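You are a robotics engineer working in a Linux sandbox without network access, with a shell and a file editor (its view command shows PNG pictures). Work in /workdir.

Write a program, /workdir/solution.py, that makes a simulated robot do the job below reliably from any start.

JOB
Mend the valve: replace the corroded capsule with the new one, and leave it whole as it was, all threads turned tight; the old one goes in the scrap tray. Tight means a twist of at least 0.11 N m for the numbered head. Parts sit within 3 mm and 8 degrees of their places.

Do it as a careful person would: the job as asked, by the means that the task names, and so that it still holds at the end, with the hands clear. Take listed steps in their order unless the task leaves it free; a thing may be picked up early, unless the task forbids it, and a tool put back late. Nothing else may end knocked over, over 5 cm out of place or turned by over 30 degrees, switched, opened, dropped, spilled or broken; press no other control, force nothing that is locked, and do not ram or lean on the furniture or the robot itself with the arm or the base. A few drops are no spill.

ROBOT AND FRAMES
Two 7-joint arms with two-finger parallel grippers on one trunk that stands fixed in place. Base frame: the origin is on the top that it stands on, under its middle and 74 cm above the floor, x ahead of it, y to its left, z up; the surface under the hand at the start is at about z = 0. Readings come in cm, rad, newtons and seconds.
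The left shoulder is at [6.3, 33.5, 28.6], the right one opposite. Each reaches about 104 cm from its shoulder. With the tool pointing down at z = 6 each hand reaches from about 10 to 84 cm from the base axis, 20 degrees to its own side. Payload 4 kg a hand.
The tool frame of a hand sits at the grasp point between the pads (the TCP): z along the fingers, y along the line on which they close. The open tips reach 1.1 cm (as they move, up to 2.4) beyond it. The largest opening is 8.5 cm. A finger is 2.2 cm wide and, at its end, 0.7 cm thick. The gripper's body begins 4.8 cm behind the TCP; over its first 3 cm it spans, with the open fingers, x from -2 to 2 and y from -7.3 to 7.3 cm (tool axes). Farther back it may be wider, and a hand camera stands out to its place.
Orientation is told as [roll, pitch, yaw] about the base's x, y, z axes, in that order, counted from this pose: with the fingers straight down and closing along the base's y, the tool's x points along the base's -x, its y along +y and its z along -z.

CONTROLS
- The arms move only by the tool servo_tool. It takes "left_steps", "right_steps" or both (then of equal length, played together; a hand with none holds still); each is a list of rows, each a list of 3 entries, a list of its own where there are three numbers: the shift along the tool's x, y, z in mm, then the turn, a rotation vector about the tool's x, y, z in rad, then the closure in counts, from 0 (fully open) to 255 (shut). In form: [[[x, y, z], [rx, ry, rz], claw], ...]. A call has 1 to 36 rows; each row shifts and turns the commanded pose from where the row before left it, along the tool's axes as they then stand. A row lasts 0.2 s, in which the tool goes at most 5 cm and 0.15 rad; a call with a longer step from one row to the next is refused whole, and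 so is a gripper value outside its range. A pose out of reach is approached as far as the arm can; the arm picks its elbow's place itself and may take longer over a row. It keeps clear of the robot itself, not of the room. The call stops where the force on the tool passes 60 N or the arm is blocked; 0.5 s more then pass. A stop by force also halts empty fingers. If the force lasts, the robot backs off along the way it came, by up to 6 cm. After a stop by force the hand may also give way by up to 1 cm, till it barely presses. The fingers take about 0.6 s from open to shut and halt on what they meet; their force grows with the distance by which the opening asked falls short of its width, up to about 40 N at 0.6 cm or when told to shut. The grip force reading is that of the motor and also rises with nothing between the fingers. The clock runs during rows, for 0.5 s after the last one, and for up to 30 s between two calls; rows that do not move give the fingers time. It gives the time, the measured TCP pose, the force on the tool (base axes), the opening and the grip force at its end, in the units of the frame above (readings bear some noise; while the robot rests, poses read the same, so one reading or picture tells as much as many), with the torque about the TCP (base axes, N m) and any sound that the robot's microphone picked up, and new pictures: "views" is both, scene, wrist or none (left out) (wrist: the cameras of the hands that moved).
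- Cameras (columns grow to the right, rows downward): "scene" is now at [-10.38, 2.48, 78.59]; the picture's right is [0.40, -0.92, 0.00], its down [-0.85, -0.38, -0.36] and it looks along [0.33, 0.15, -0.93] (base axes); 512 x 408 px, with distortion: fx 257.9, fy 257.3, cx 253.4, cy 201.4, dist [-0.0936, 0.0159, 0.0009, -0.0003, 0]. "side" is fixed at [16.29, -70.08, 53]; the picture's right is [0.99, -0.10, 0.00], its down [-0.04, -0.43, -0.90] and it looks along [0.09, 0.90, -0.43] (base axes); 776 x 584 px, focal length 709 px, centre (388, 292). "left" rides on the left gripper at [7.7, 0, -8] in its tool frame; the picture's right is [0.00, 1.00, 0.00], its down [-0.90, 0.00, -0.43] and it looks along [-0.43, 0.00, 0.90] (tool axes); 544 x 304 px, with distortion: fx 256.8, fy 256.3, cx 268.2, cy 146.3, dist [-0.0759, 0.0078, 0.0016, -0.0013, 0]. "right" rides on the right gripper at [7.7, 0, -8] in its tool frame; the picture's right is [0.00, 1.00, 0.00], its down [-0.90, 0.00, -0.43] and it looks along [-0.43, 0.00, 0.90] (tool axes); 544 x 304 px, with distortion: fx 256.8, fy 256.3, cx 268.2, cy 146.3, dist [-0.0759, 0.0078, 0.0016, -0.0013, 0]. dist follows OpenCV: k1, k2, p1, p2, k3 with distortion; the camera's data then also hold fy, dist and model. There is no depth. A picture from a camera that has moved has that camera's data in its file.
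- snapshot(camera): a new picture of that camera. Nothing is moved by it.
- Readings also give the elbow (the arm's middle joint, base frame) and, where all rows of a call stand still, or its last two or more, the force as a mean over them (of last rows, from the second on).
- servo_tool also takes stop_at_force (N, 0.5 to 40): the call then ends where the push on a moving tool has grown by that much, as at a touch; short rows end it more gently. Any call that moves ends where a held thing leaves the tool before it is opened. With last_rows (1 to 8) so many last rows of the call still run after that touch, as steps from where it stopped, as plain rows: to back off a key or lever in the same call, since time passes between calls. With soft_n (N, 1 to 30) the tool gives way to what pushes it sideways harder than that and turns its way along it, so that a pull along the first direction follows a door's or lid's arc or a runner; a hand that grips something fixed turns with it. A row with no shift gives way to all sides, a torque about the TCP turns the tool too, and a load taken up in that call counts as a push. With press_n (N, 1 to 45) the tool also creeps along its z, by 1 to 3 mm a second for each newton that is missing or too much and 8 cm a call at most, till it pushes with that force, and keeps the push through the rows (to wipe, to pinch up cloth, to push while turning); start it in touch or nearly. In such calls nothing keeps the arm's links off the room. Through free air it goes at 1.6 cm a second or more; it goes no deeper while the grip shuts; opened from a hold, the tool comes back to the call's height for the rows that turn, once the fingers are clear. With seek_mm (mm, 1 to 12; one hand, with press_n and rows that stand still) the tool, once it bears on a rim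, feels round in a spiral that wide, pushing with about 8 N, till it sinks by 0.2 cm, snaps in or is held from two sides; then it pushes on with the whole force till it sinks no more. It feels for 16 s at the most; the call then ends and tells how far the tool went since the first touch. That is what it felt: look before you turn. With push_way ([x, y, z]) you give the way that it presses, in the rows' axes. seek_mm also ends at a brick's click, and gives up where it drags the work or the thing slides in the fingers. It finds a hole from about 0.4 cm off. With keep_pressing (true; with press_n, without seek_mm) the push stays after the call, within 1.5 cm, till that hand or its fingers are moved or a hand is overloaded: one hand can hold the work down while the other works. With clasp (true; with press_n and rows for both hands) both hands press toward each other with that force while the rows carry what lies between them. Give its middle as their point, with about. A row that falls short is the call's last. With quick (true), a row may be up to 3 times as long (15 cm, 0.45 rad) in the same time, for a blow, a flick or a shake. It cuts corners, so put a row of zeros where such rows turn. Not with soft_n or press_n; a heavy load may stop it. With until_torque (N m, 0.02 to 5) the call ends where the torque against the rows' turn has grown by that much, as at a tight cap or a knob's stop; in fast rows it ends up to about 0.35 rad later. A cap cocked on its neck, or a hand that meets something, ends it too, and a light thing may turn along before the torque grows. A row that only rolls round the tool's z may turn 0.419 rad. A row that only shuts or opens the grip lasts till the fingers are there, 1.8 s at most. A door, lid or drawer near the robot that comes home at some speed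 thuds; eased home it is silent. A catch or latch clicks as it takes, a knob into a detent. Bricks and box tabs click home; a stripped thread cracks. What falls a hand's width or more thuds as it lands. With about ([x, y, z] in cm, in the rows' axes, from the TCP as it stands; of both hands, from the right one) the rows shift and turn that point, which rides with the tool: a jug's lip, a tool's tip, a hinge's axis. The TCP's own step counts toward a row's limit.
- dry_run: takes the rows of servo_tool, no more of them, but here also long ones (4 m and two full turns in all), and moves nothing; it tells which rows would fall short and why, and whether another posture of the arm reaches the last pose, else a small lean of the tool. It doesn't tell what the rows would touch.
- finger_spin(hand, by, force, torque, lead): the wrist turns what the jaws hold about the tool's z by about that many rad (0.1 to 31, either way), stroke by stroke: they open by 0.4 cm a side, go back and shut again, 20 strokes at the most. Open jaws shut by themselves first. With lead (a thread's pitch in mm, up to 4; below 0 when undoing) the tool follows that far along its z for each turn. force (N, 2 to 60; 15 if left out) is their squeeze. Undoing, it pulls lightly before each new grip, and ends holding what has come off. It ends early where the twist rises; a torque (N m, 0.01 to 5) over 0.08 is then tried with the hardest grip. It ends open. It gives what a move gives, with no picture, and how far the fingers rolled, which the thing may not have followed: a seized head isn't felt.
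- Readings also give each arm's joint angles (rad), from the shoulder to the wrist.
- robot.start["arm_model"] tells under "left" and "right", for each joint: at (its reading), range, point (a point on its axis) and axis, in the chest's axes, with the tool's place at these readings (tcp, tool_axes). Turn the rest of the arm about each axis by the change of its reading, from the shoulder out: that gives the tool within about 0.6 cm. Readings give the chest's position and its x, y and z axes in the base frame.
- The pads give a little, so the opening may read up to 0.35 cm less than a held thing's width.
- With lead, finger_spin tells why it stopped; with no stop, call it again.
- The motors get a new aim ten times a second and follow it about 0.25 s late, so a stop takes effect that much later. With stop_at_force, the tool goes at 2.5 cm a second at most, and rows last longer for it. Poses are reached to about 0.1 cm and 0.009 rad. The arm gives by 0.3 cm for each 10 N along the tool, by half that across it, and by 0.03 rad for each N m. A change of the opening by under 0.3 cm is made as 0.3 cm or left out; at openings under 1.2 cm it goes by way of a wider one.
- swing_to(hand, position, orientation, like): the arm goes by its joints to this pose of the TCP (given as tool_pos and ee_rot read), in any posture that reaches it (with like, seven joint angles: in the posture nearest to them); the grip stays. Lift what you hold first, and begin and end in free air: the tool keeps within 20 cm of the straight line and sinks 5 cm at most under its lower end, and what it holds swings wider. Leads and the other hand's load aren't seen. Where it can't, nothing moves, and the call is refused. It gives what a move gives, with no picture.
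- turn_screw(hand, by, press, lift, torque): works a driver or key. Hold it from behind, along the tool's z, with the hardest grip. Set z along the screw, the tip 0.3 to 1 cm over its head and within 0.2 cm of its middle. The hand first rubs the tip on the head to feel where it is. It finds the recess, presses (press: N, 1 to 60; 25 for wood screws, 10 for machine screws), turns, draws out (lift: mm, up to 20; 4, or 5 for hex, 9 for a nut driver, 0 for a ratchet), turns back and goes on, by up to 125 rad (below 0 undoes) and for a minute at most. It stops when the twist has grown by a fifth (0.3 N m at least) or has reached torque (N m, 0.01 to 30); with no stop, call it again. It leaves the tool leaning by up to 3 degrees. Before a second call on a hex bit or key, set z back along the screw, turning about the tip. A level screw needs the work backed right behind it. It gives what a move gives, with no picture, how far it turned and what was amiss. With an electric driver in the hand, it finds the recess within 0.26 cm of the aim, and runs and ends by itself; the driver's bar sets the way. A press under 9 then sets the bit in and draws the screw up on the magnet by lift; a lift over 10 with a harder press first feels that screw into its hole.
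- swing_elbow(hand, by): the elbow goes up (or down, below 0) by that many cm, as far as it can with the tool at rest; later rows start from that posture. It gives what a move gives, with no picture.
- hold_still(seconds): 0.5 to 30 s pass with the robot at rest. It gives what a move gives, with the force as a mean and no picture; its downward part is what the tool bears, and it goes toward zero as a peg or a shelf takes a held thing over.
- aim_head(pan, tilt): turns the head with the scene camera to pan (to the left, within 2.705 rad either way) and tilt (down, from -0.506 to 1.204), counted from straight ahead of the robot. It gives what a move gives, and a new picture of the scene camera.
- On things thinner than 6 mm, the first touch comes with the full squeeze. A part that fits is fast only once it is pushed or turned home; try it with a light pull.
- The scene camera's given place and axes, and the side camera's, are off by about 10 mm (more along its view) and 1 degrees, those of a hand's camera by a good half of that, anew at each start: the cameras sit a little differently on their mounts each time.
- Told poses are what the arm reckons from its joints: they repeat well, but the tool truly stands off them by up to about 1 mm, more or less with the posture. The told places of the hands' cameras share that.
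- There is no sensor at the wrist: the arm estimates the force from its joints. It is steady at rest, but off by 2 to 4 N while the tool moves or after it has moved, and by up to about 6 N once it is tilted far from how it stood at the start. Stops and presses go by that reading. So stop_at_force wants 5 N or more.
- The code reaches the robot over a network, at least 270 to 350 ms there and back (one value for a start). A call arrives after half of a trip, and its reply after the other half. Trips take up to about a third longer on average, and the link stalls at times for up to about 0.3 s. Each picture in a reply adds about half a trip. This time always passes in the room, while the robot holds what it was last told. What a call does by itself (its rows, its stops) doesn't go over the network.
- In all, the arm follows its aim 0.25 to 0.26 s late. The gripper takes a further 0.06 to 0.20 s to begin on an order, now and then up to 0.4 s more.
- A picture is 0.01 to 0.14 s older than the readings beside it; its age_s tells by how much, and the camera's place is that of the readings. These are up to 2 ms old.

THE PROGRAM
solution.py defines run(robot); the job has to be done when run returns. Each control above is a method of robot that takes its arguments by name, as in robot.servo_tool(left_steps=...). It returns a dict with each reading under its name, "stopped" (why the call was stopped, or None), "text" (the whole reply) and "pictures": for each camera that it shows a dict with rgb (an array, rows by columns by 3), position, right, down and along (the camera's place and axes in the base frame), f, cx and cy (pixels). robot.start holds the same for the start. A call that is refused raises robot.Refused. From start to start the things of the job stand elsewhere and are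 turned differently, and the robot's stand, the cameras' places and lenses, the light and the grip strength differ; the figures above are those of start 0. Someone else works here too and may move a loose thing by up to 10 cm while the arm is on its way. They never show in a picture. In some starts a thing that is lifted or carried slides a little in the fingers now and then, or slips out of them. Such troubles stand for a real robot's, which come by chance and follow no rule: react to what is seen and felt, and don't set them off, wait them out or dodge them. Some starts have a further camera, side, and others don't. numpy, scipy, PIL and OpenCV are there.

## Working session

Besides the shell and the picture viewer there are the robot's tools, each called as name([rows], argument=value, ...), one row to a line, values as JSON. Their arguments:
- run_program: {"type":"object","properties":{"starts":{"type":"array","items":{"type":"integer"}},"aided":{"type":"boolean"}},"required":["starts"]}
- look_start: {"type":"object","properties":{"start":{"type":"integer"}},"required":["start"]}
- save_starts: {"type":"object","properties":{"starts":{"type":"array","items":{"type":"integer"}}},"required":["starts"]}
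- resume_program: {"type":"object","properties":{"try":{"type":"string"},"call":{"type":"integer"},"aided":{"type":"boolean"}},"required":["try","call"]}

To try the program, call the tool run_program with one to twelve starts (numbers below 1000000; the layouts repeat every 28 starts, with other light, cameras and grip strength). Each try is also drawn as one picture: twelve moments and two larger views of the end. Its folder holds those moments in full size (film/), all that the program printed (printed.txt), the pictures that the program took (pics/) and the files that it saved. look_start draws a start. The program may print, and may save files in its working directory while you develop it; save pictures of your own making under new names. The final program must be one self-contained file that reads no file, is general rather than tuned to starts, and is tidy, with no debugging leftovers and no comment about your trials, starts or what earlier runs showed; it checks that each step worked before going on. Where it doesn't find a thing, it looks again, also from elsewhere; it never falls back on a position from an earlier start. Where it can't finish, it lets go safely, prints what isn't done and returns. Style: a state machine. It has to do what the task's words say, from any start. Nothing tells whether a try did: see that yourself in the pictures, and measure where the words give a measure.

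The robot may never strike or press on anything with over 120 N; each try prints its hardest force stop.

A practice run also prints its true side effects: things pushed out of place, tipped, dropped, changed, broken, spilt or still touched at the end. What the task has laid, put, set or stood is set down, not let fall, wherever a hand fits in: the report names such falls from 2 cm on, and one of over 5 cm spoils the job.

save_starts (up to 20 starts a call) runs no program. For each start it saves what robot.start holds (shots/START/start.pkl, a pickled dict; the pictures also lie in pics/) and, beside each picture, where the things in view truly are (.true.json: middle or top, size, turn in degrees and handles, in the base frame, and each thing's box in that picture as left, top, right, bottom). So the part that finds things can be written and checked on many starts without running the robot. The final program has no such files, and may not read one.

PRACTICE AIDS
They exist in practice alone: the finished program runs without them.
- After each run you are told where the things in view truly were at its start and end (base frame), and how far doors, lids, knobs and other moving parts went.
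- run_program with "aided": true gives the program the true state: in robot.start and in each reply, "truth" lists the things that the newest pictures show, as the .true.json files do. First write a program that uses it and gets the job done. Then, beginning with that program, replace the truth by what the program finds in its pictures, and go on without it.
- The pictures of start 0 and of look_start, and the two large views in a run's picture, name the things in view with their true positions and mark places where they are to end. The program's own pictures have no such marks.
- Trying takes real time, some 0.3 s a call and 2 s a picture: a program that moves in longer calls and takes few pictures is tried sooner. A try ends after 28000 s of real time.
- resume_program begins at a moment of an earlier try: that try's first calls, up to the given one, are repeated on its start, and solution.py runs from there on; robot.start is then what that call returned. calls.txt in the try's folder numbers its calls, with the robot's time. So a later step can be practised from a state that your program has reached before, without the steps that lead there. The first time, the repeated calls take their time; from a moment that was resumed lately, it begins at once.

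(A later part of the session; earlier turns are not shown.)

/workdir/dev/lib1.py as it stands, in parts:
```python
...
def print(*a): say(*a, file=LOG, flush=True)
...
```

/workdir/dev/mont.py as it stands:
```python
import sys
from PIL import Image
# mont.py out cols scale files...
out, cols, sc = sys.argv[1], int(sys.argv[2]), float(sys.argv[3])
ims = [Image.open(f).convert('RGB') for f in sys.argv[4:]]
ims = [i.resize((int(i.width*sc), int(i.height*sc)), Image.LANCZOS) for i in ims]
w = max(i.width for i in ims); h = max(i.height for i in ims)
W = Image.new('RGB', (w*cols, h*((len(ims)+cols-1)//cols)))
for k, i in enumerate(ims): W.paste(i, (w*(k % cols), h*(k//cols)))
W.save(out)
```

```bash
cd /workdir && python dev/mont.py v/m1.png 3 1 runs/019_start22/pics/005_scene.png $(ls runs/019_start22/pics/*_{left,right}.png | sort | sed -n 3,16p); cat runs/019_start22/pics/005_scene.json; echo; ls runs/019_start22/pics/*.png | head -20; cat runs/019_start22/log.txt | head -40
```

```text
{"position": [-9.85, -0.01, 78.6], "right": [-0.0015, -1.0, 0.0], "down": [-0.9318, 0.0014, -0.3631], "along": [0.3631, -0.0005, -0.9318], "f": 267.1, "cx": 253.4, "cy": 201.4, "fy": 266.4, "dist": [-0.0936, 0.0159, 0.0009, -0.0003, 0], "model": "radial", "age_s": 0.027}
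runs/019_start22/pics/000_left.png
runs/019_start22/pics/000_right.png
runs/019_start22/pics/000_scene.png
runs/019_start22/pics/000_side.png
runs/019_start22/pics/005_scene.png
runs/019_start22/pics/006_left.png
runs/019_start22/pics/008_left.png
runs/019_start22/pics/011_left.png
runs/019_start22/pics/013_left.png
runs/019_start22/pics/014_left.png
runs/019_start22/pics/016_left.png
runs/019_start22/pics/017_left.png
runs/019_start22/pics/020_left.png
runs/019_start22/pics/021_left.png
runs/019_start22/pics/024_left.png
runs/019_start22/pics/027_left.png
runs/019_start22/pics/028_left.png
runs/019_start22/pics/032_left.png
runs/019_start22/pics/034_left.png
runs/019_start22/pics/035_left.png
      T capsule [36.4, 1.4, 1.6] -149.0 0
      T numbered head [23.0, 4.0, 10.9] -90.0 0
      T tamper guard [23.0, 4.0, 10.8] -90.0 0
      T scrap tray [24.2, -10.8, 1.1] -65.0 0
ARM left
 49.4 [23.05, 4.03, 15.05] [-0.001, 0.0, 1.284] F [2.0, -0.3, -1.6] Mz -0.17 q3,7 -0.604 0.517 w 5.42 g 38.7  ['heard: pop']
      T tamper guard [23.1, 4.0, 13.2] -90.0 0
spot (np.float64(-1.1313708498984762), array([15., -4.]))
      T tamper guard [23.0, 4.0, 20.2] -90.0 0
q 1.2 -2.8
      T tamper guard [19.0, 0.0, 20.1] -42.0 0
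      T tamper guard [15.0, -4.0, 20.2] 8.0 0
      T tamper guard [14.9, -4.0, 3.9] 8.0 0
 61.1 [15.0, -3.96, 4.78] [0.002, -0.001, 2.997] F [0.4, -0.2, 1.0] Mz 0.18 q3,7 -0.241 -1.456 w 5.42 g 39.0 stopped in row 7 (left hand): TOUCH 
      T tamper guard [15.0, -4.0, 3.0] 8.0 0
      T numbered head [23.0, 4.0, 11.1] 90.0 0
 90.5 [23.01, 4.02, 12.44] [0.004, 0.0, -2.658] F [0.8, -0.9, -1.6] Mz 0.02 q3,7 0.065 -1.48 w 4.68 g 19.5 stopped in row 5 (left hand): TOUCH 
      T numbered head [23.0, 4.0, 11.2] -90.0 0
 108.8 [23.04, 4.02, 12.62] [-0.004, 0.002, -2.653] F [0.3, -1.1, -2.7] Mz -0.16 q3,7 0.058 -1.494 w 4.68 g 19.9 stopped in row 5 (left hand): TOUCH 
      T numbered head [23.0, 4.0, 11.4] 90.0 0
 126.8 [23.03, 4.05, 12.74] [-0.002, 0.002, -2.651] F [0.3, -2.4, -2.0] Mz -0.08 q3,7 0.049 -1.503 w 4.68 g 19.3 stopped in row 5 (left hand): TOUCH 
      T numbered head [23.0, 4.0, 11.5] -90.0 0
 144.8 [23.0, 4.03, 12.94] [-0.002, 0.002, -2.647] F [2.2, -1.4, 0.2] Mz -0.09 q3,7 0.042 -1.513 w 4.68 g 19.6 stopped in row 4 (left hand): TOUCH 
      T numbered head [23.0, 4.0, 11.7] 90.0 0
 163.2 [23.06, 4.05, 13.06] [-0.002, -0.002, -2.637] F [1.7, -1.3, -2.5] Mz -0.05 q3,7 0.035 -1.518 w 4.68 g 19.3 stopped in row 5 (left hand): TOUCH 
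      T numbered head [23.0, 4.0, 11.7] 91.0 0
      T numbered head [23.0, 4.0, 11.7] 90.0 0
      T numbered head [23.0, 4.0, 11.9] -90.0 0
      T numbered head [22.9, 3.9, 12.4] -90.0 0
spot (np.float64(-1.3453624047073711), array([33., -5.]))
      T pressure cup [23.0, 4.0, 11.6] -90.0 0
      T numbered head [22.9, 3.9, 20.7] -90.0 0
q -0.8 -3.0
      T numbered head [28.0, -0.5, 20.6] -154.0 0
      T numbered head [33.1, -4.9, 20.6] 142.0 0
      T corroded capsule [23.0, 4.0, 10.4] -90.0 0
      T numbered head [33.0, -5.0, 3.2] 142.0 0
 194.2 [33.05, -5.03, 3.46] [0.0, 0.0, 1.389] F [-0.4, -1.0, 0.7] Mz 0.18 q3,7 -0.271 0.532 w 4.68 g 19.2 stopped in row 6 (left hand): TOUCH 
      T numbered head [33.0, -5.0, 2.1] 142.0 0
spot (np.float64(-1.94164878389476), array([ 12., -12.]))
```

View /workdir/v/m1.png

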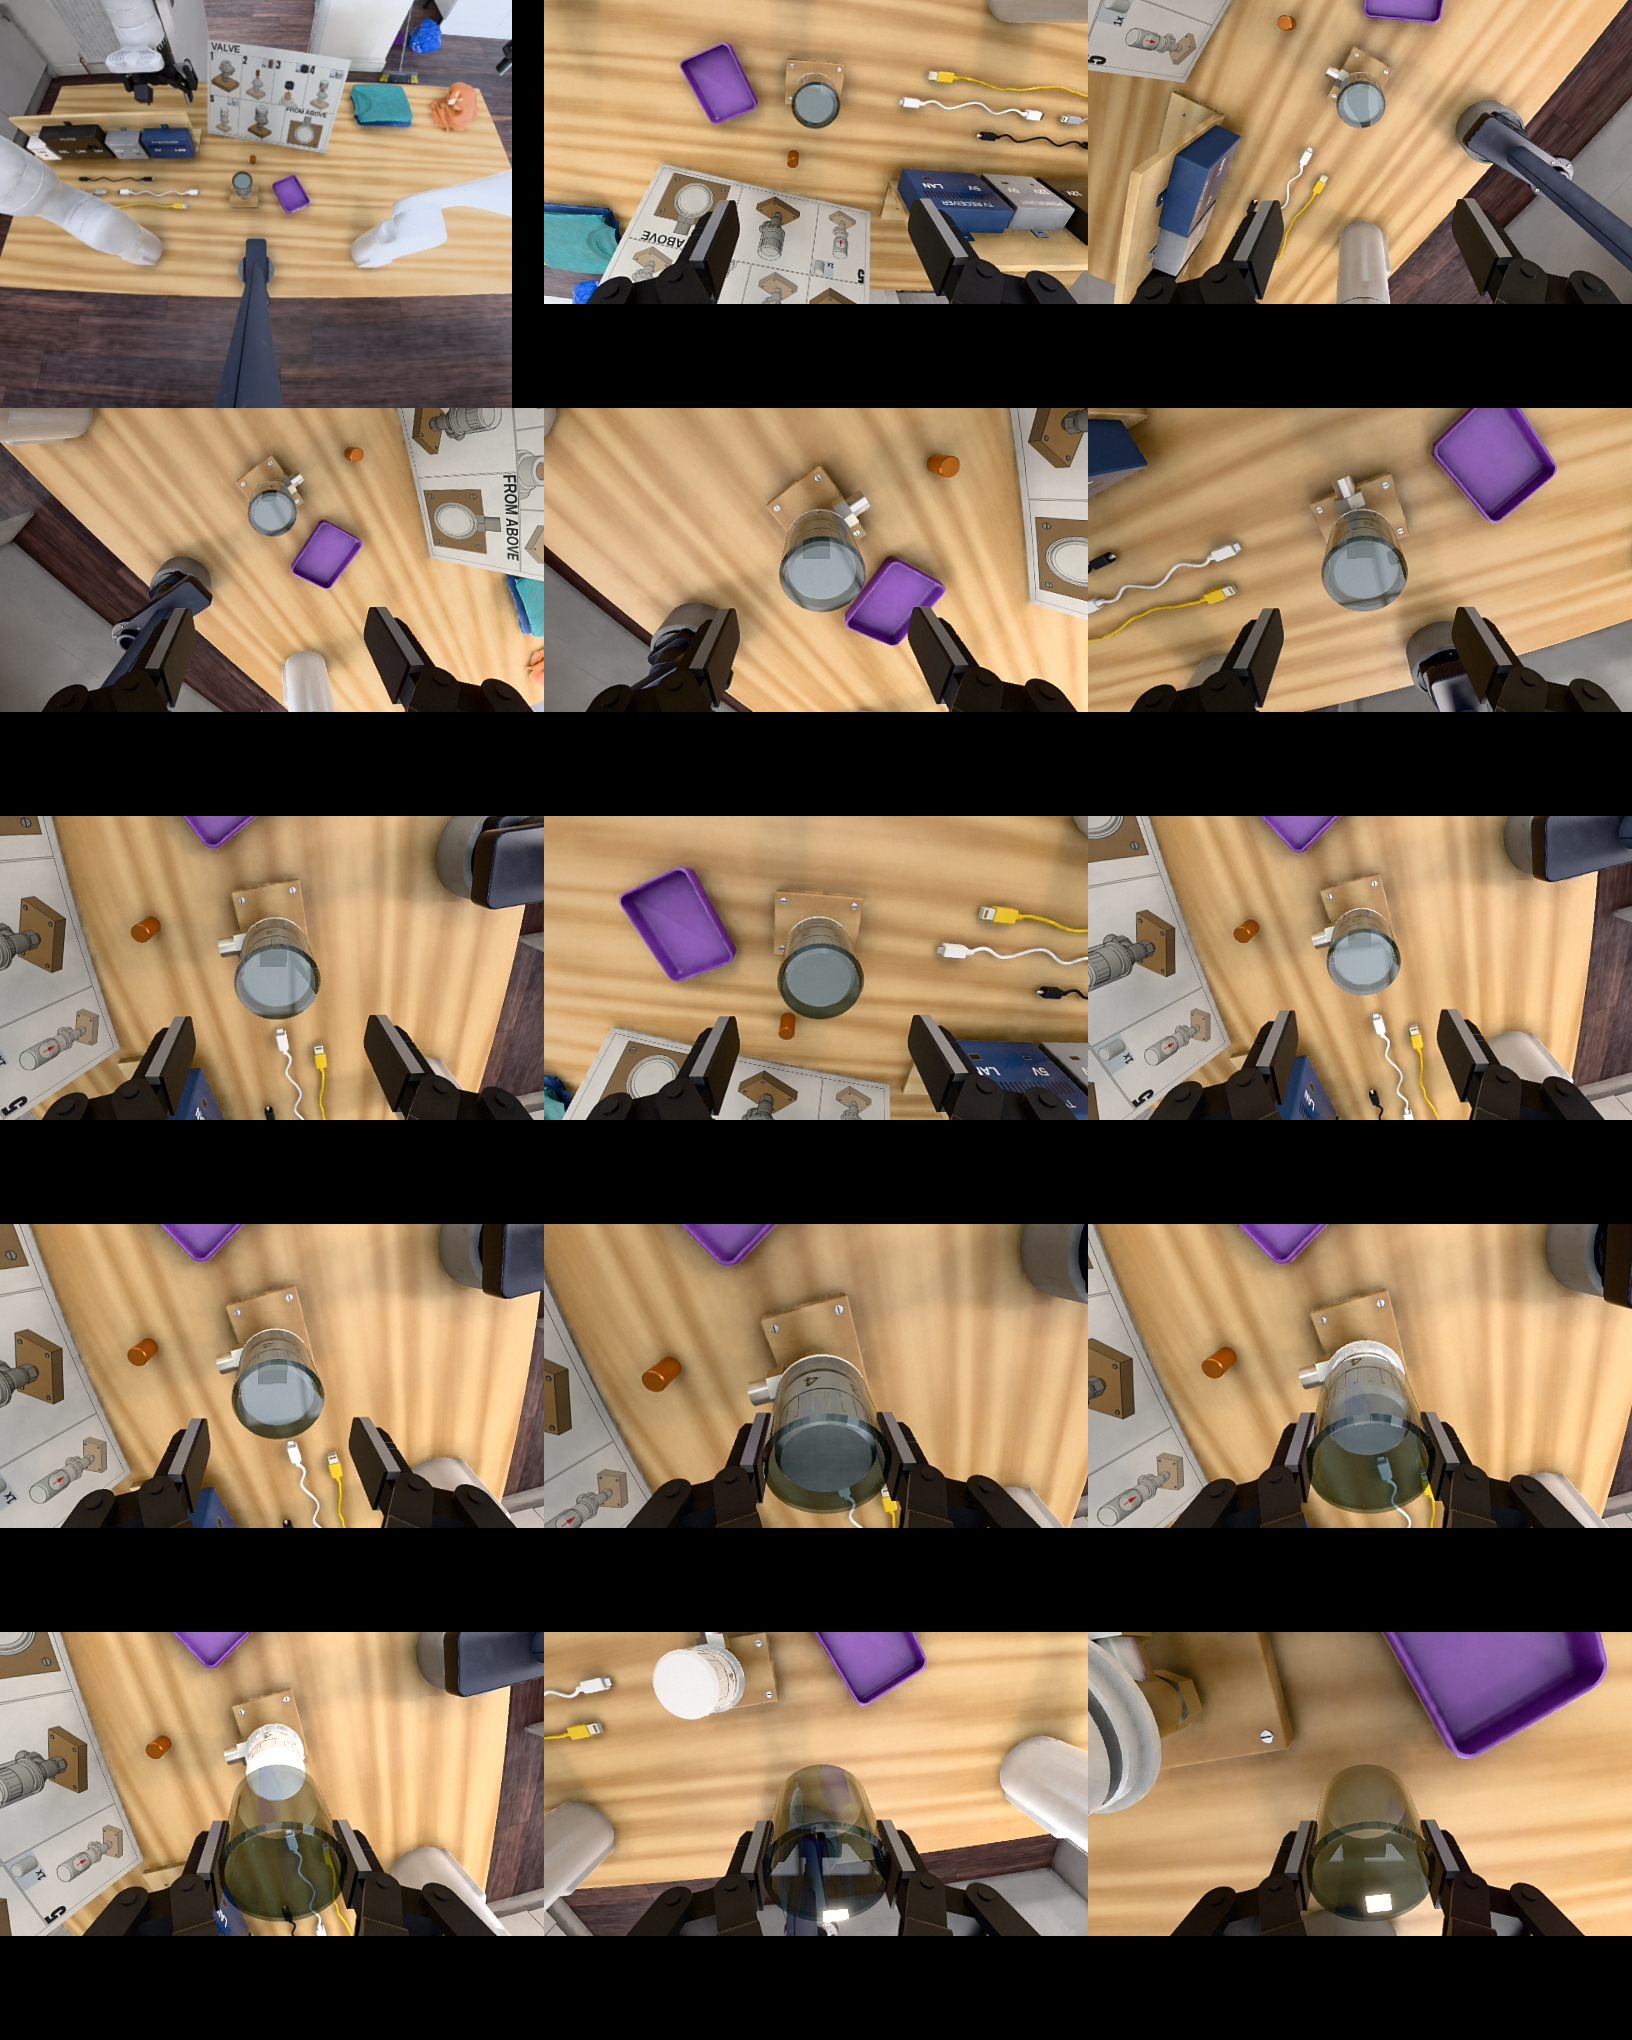

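```bash
cd /workdir && python dev/mont.py v/m1.png 5 0.7 $(ls runs/019_start22/pics/*_{left,right}.png | sort | sed -n 17,70p); ls runs/019_start22/pics/*_{left,right}.png | sort | sed -n 17,70p | xargs -n1 basename | tr '\n' ' '
```

```text
035_left.png 038_left.png 042_left.png 043_left.png 046_left.png 050_left.png 059_left.png 100_left.png 101_left.png 104_left.png 105_left.png 107_left.png 109_left.png 111_left.png 112_left.png 115_left.png 116_left.png 118_left.png 119_left.png 121_left.png 123_left.png 125_left.png 126_left.png 129_left.png 130_left.png 132_left.png 133_left.png 134_left.png 137_left.png 140_left.png 141_left.png 144_left.png 145_left.png 146_left.png 147_left.png 148_left.png 150_left.png 154_left.png 155_left.png 158_left.png 159_left.png 162_left.png 163_left.png 164_left.png 165_left.png 166_left.png 168_left.png 172_left.png 173_left.png 175_left.png 176_left.png 177_left.png 179_left.png 180_left.png 
```

View /workdir/v/m1.png

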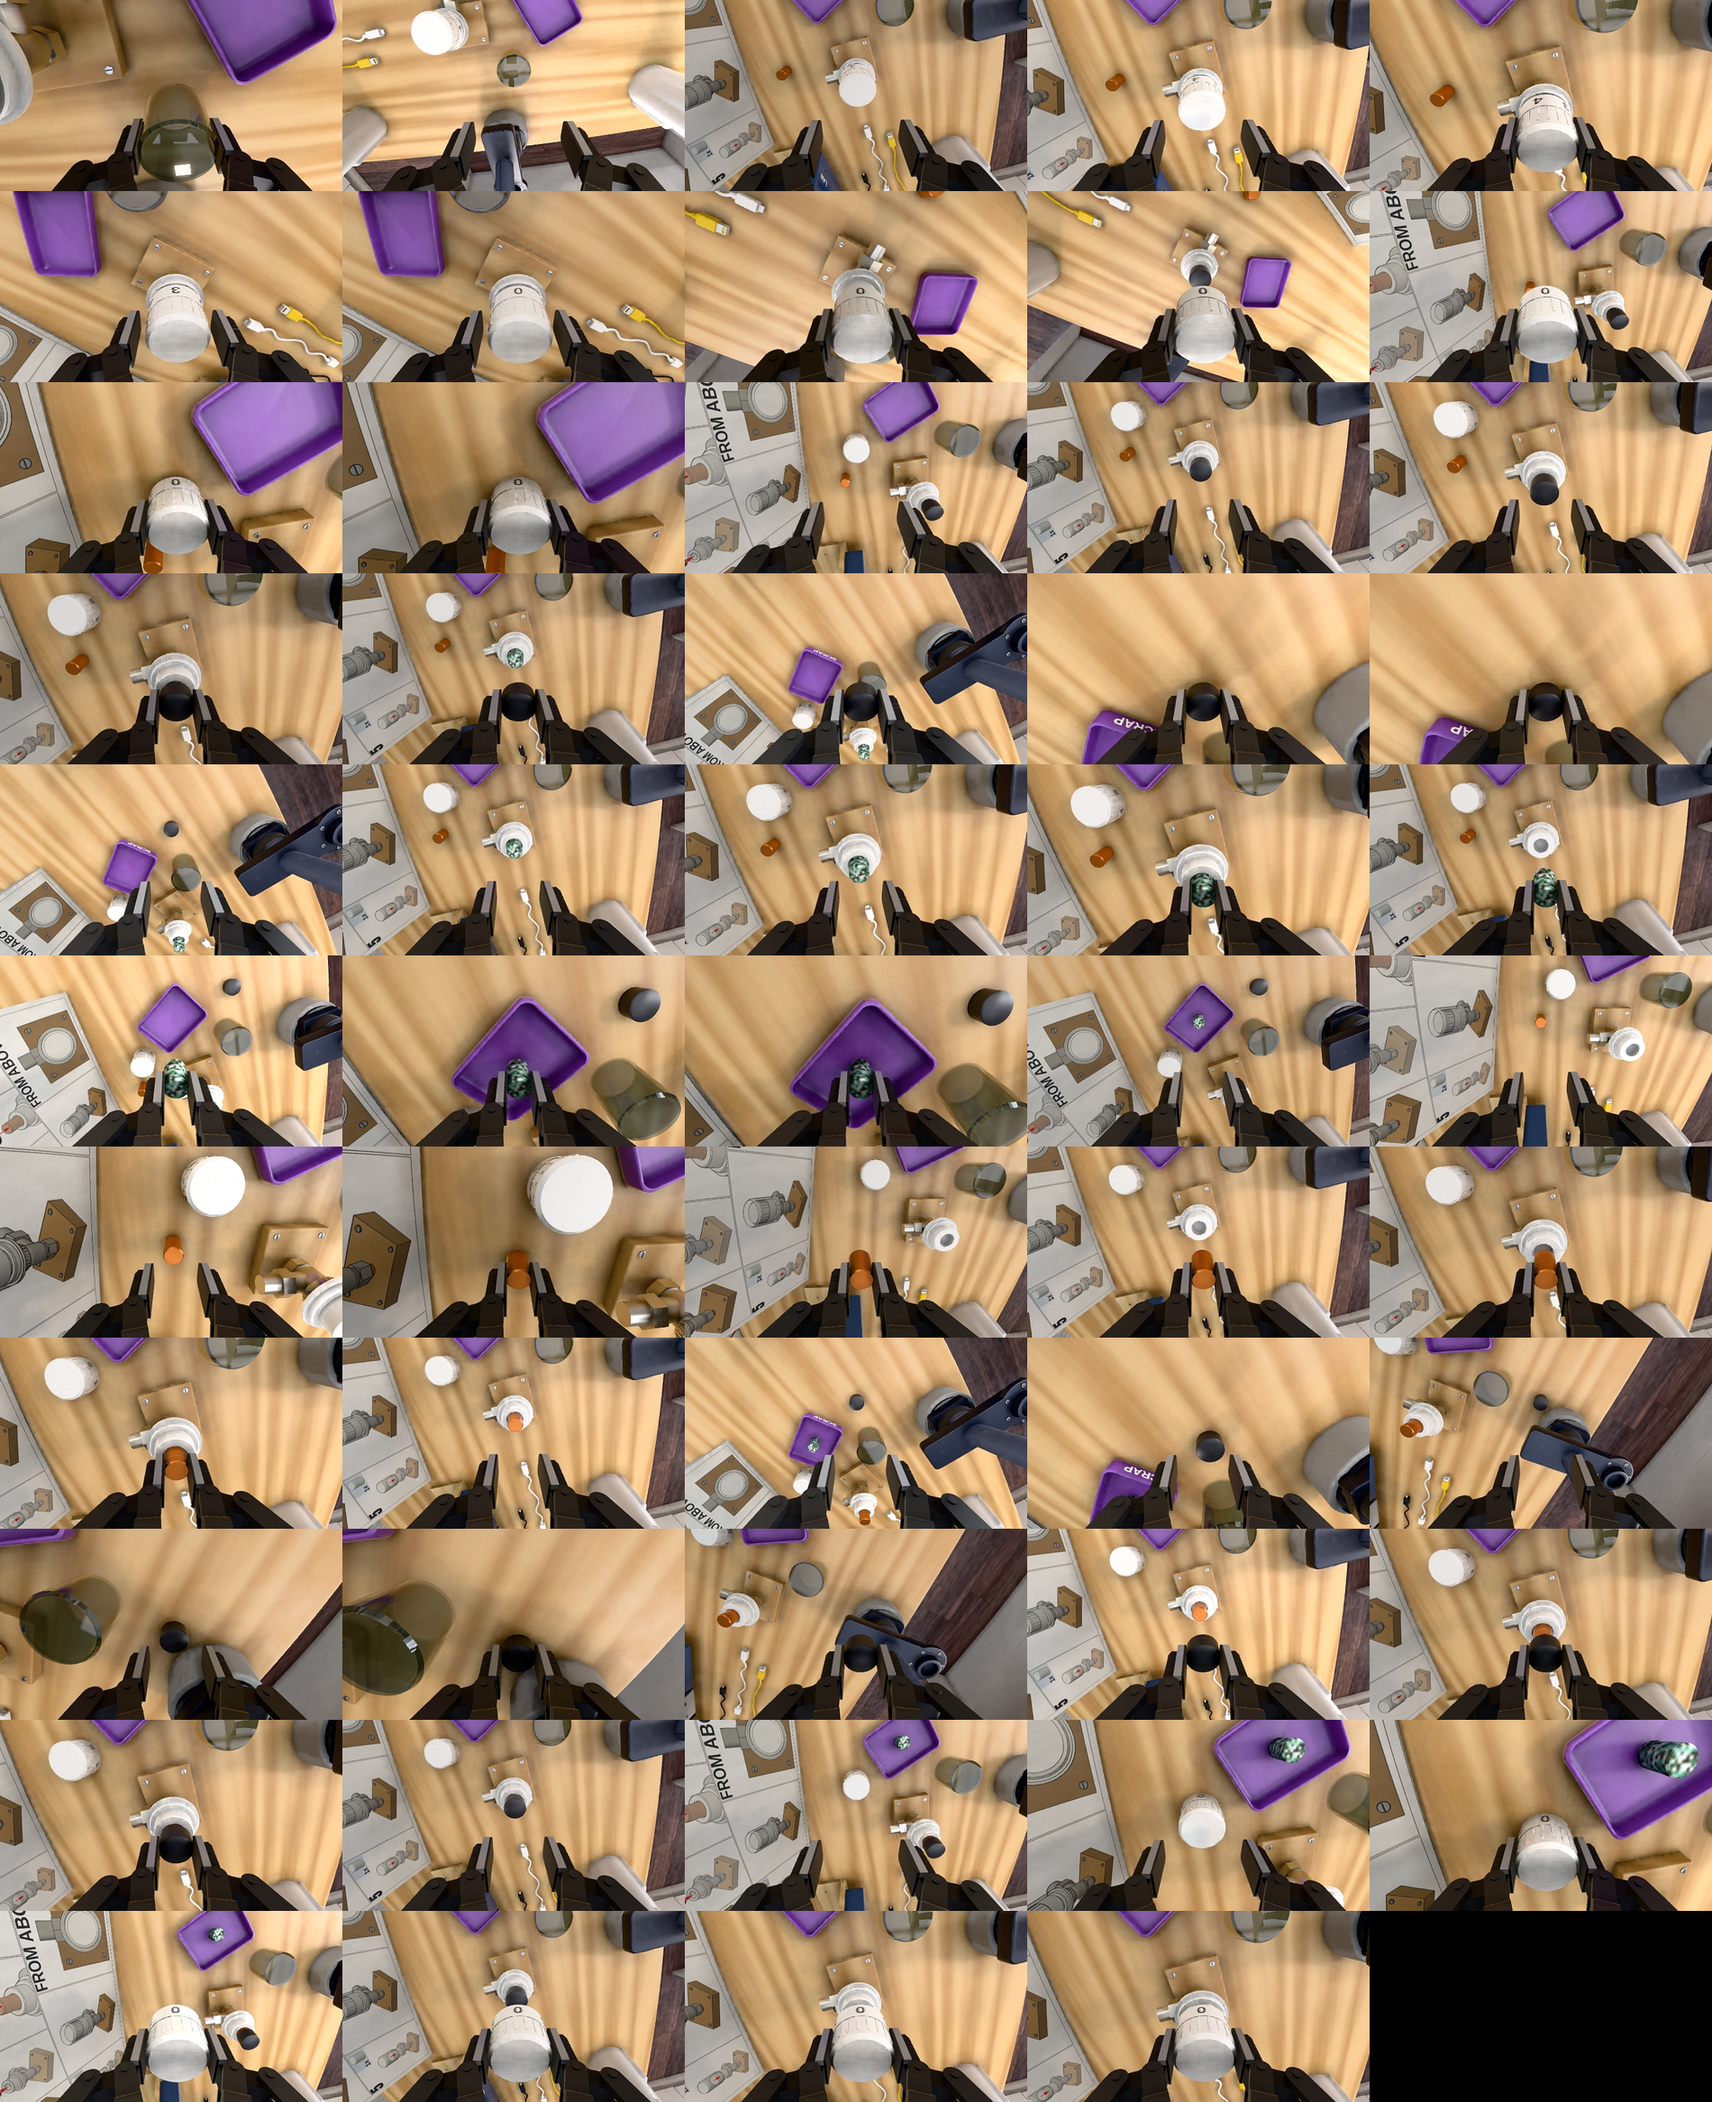

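```bash
cd /workdir && python dev/mont.py v/m1.png 4 0.9 runs/019_start*/pics/005_scene.png; python dev/mont.py v/m2.png 3 1 $(for d in runs/019_start*; do ls $d/pics/*_{left,right}.png | sort | sed -n 7p; done)
```

```text
(no output)
```

View /workdir/v/m1.png

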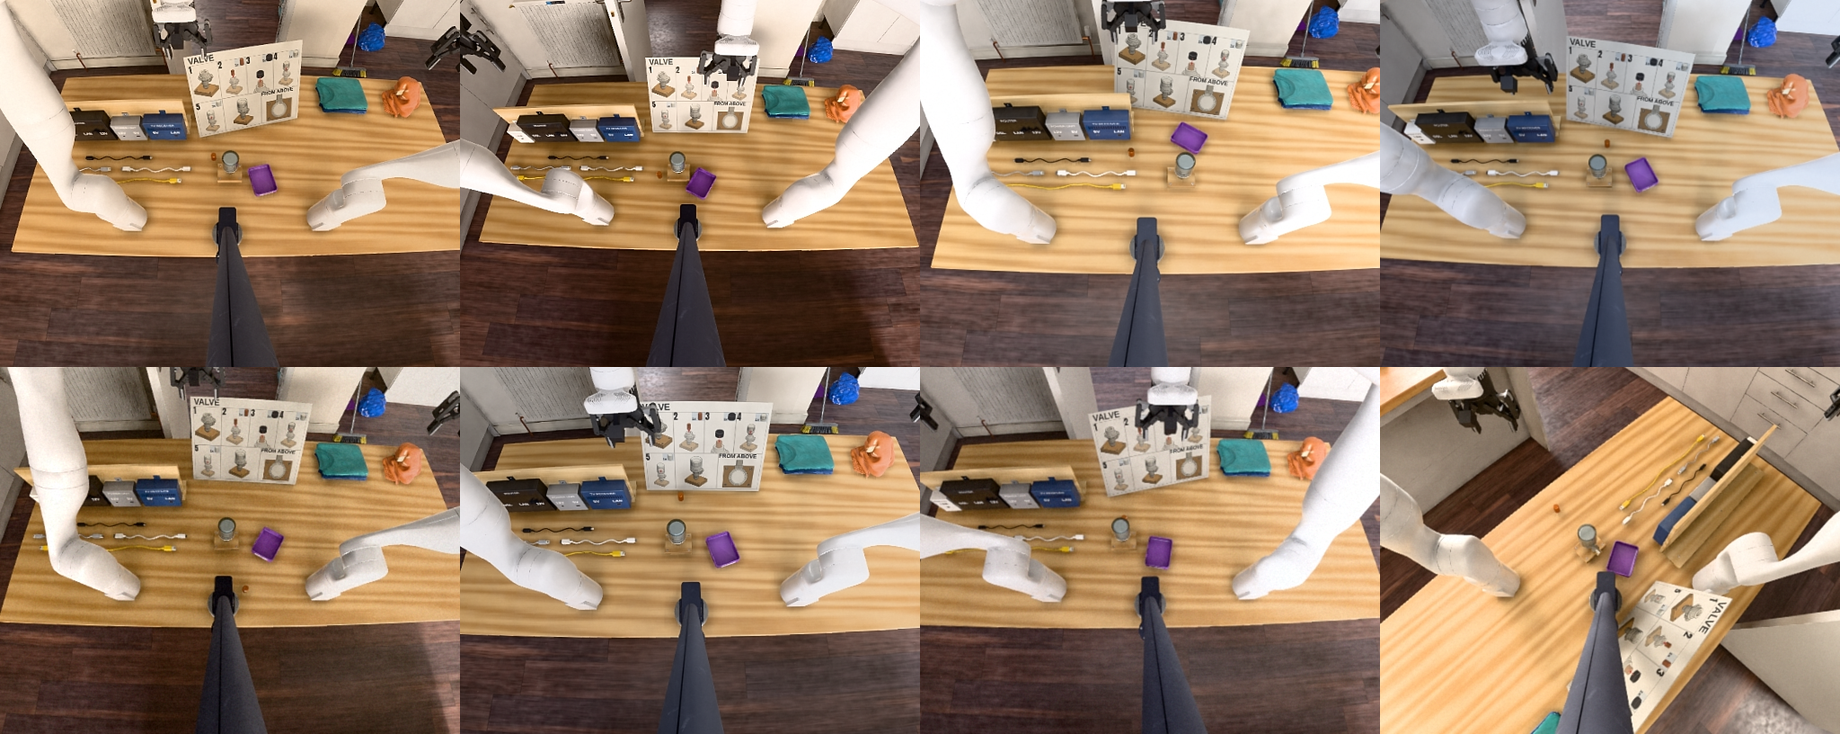

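View /workdir/v/m2.png

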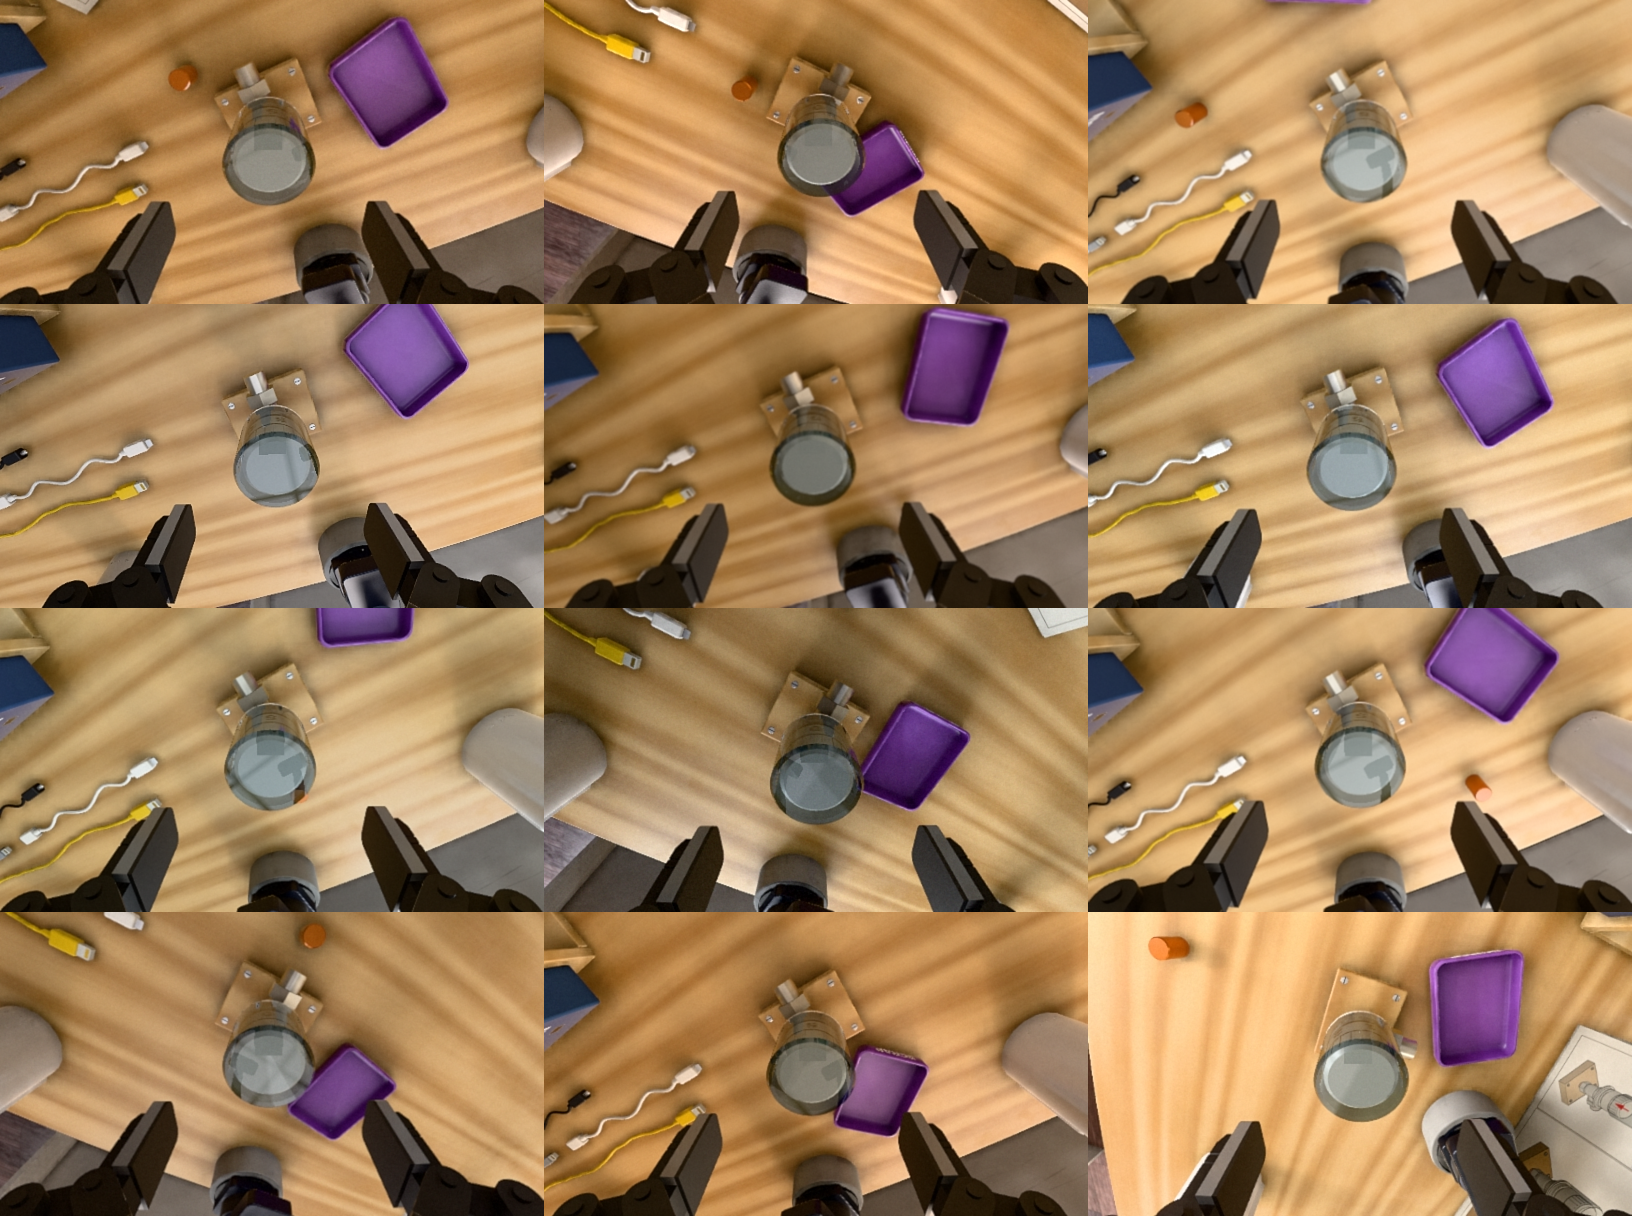

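```bash
cd /workdir && cat > dev/data.py <<'EOF'
import json, glob, os, numpy as np, cv2
def load(run):
    recs = [json.loads(l) for l in open(run+'/rec.jsonl')]
    out = []; k = 0; tr = {}
    files = sorted(glob.glob(run+'/pics/*.png'))
    used = set()
    for f in files:
        if f.endswith('.true.png'): continue
        cam = f.split('_')[-1][:-4]
        j = json.load(open(f[:-4]+'.json'))
        rec = None
        for i, r in enumerate(recs):
            if i not in used and r['cam'] == cam and np.allclose(r['position'], j['position'], atol=1e-3):
                rec = r; used.add(i); break
        if rec is None: continue
        for t in rec['truth'] or []:
            tr[t['name']] = t
        j['rgb'] = cv2.imread(f)[:, :, ::-1].copy()
        out.append(dict(file=f, cam=cam, pic=j, rec=rec, truth=dict(tr), now={t['name'] for t in rec['truth'] or []}))
    return out
def runs(pat='runs/019_*'): return sorted(glob.glob(pat))
EOF
python - <<'EOF'
import sys; sys.path.insert(0,'dev')
from data import *
for r in runs():
    d = load(r)
    print(r, len(d), [(os.path.basename(x['file'])[:-4], x['rec'].get(x['cam']+'_tool_pos',[0,0,0])[2]) for x in d[4:13]], d[6]['pic']['f'], d[6]['pic']['dist'], d[6]['pic']['cx'], d[6]['pic']['cy'])
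EOF
python - <<'EOF'
import cv2
ims=[]
for f,b in (('runs/019_start22/pics/016_left.png',(205,60,345,210)),('runs/019_start22/pics/043_left.png',(205,70,345,220)),('runs/019_start22/pics/116_left.png',(205,70,345,220)),('runs/019_start22/pics/123_left.png',(205,70,345,220)),('runs/019_start22/pics/133_left.png',(205,40,345,190)),('runs/019_start22/pics/145_left.png',(205,110,345,260)),('runs/019_start22/pics/159_left.png',(205,90,345,240)),('runs/019_start22/pics/175_left.png',(205,90,345,240))):
    im=cv2.imread(f)[b[1]:b[3],b[0]:b[2]]
    ims.append(cv2.resize(im,None,fx=3,fy=3,interpolation=cv2.INTER_CUBIC))
import numpy as np
cv2.imwrite('v/m1.png',np.vstack([np.hstack(ims[:4]),np.hstack(ims[4:])]))
EOF
```

```text
runs/019_start101 81 [('005_scene', 0), ('006_left', 32.93), ('009_left', 32.98), ('011_left', 32.96), ('013_left', 18.95), ('014_left', 18.96), ('015_left', 18.95), ('017_left', 19.0), ('019_left', 21.99)] 256.8 [-0.0759, 0.0078, 0.0016, -0.0013, 0] 268.2 146.3
runs/019_start20 55 [('005_scene', 0), ('006_right', 33.03), ('008_right', 33.02), ('011_right', 33.05), ('013_right', 18.98), ('014_right', 19.04), ('015_right', 19.02), ('017_right', 19.01), ('019_right', 22.04)] 256.8 [-0.0759, 0.0078, 0.0016, -0.0013, 0] 268.2 146.3
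runs/019_start21 51 [('005_scene', 0), ('006_left', 33.11), ('009_left', 33.03), ('011_left', 32.99), ('013_left', 19.03), ('014_left', 19.07), ('015_left', 18.99), ('017_left', 19.08), ('019_left', 22.07)] 256.8 [-0.0759, 0.0078, 0.0016, -0.0013, 0] 268.2 146.3
runs/019_start22 83 [('005_scene', 0), ('006_left', 33.07), ('008_left', 33.0), ('011_left', 33.05), ('013_left', 18.98), ('014_left', 19.01), ('016_left', 19.01), ('017_left', 19.0), ('020_left', 22.04)] 256.8 [-0.0759, 0.0078, 0.0016, -0.0013, 0] 268.2 146.3
runs/019_start23 81 [('005_scene', 0), ('006_left', 33.06), ('009_left', 33.01), ('012_left', 33.01), ('013_left', 19.02), ('014_left', 19.04), ('016_left', 19.05), ('017_left', 18.98), ('020_left', 22.02)] 256.8 [-0.0759, 0.0078, 0.0016, -0.0013, 0] 268.2 146.3
runs/019_start24 83 [('005_scene', 0), ('006_left', 33.01), ('008_left', 33.02), ('011_left', 33.05), ('013_left', 19.0), ('014_left', 19.03), ('016_left', 19.03), ('017_left', 18.95), ('020_left', 22.06)] 256.8 [-0.0759, 0.0078, 0.0016, -0.0013, 0] 268.2 146.3
runs/019_start25 28 [('004_scene', 0), ('005_left', 33.09), ('008_left', 33.03), ('010_left', 33.06), ('012_left', 19.08), ('013_left', 19.07), ('014_left', 19.08), ('016_left', 19.03), ('018_left', 22.11)] 256.8 [-0.0759, 0.0078, 0.0016, -0.0013, 0] 268.2 146.3
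runs/019_start26 81 [('004_scene', 0), ('005_right', 33.03), ('007_right', 33.03), ('010_right', 32.98), ('011_right', 19.0), ('013_right', 19.08), ('014_right', 19.03), ('016_right', 19.03), ('018_right', 22.04)] 256.8 [-0.0759, 0.0078, 0.0016, -0.0013, 0] 268.2 146.3
runs/019_start27 81 [('004_scene', 0), ('005_left', 33.01), ('008_left', 33.03), ('011_left', 32.94), ('012_left', 19.02), ('013_left', 19.06), ('015_left', 19.02), ('016_left', 18.98), ('019_left', 21.99)] 256.8 [-0.0759, 0.0078, 0.0016, -0.0013, 0] 268.2 146.3
runs/019_start28 81 [('005_scene', 0), ('006_right', 33.0), ('009_right', 33.02), ('012_right', 33.0), ('013_right', 18.99), ('014_right', 18.99), ('016_right', 19.02), ('017_right', 18.98), ('020_right', 22.0)] 256.8 [-0.0759, 0.0078, 0.0016, -0.0013, 0] 268.2 146.3
runs/019_start30 83 [('004_scene', 0), ('005_left', 33.0), ('007_left', 33.02), ('010_left', 33.07), ('011_left', 19.0), ('013_left', 19.02), ('014_left', 19.04), ('016_left', 19.07), ('018_left', 22.04)] 256.8 [-0.0759, 0.0078, 0.0016, -0.0013, 0] 268.2 146.3
runs/019_start37 81 [('005_scene', 0), ('006_left', 33.0), ('009_left', 33.0), ('012_left', 32.96), ('013_left', 18.98), ('014_left', 19.04), ('016_left', 19.04), ('017_left', 19.02), ('020_left', 22.05)] 256.8 [-0.0759, 0.0078, 0.0016, -0.0013, 0] 268.2 146.3
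```

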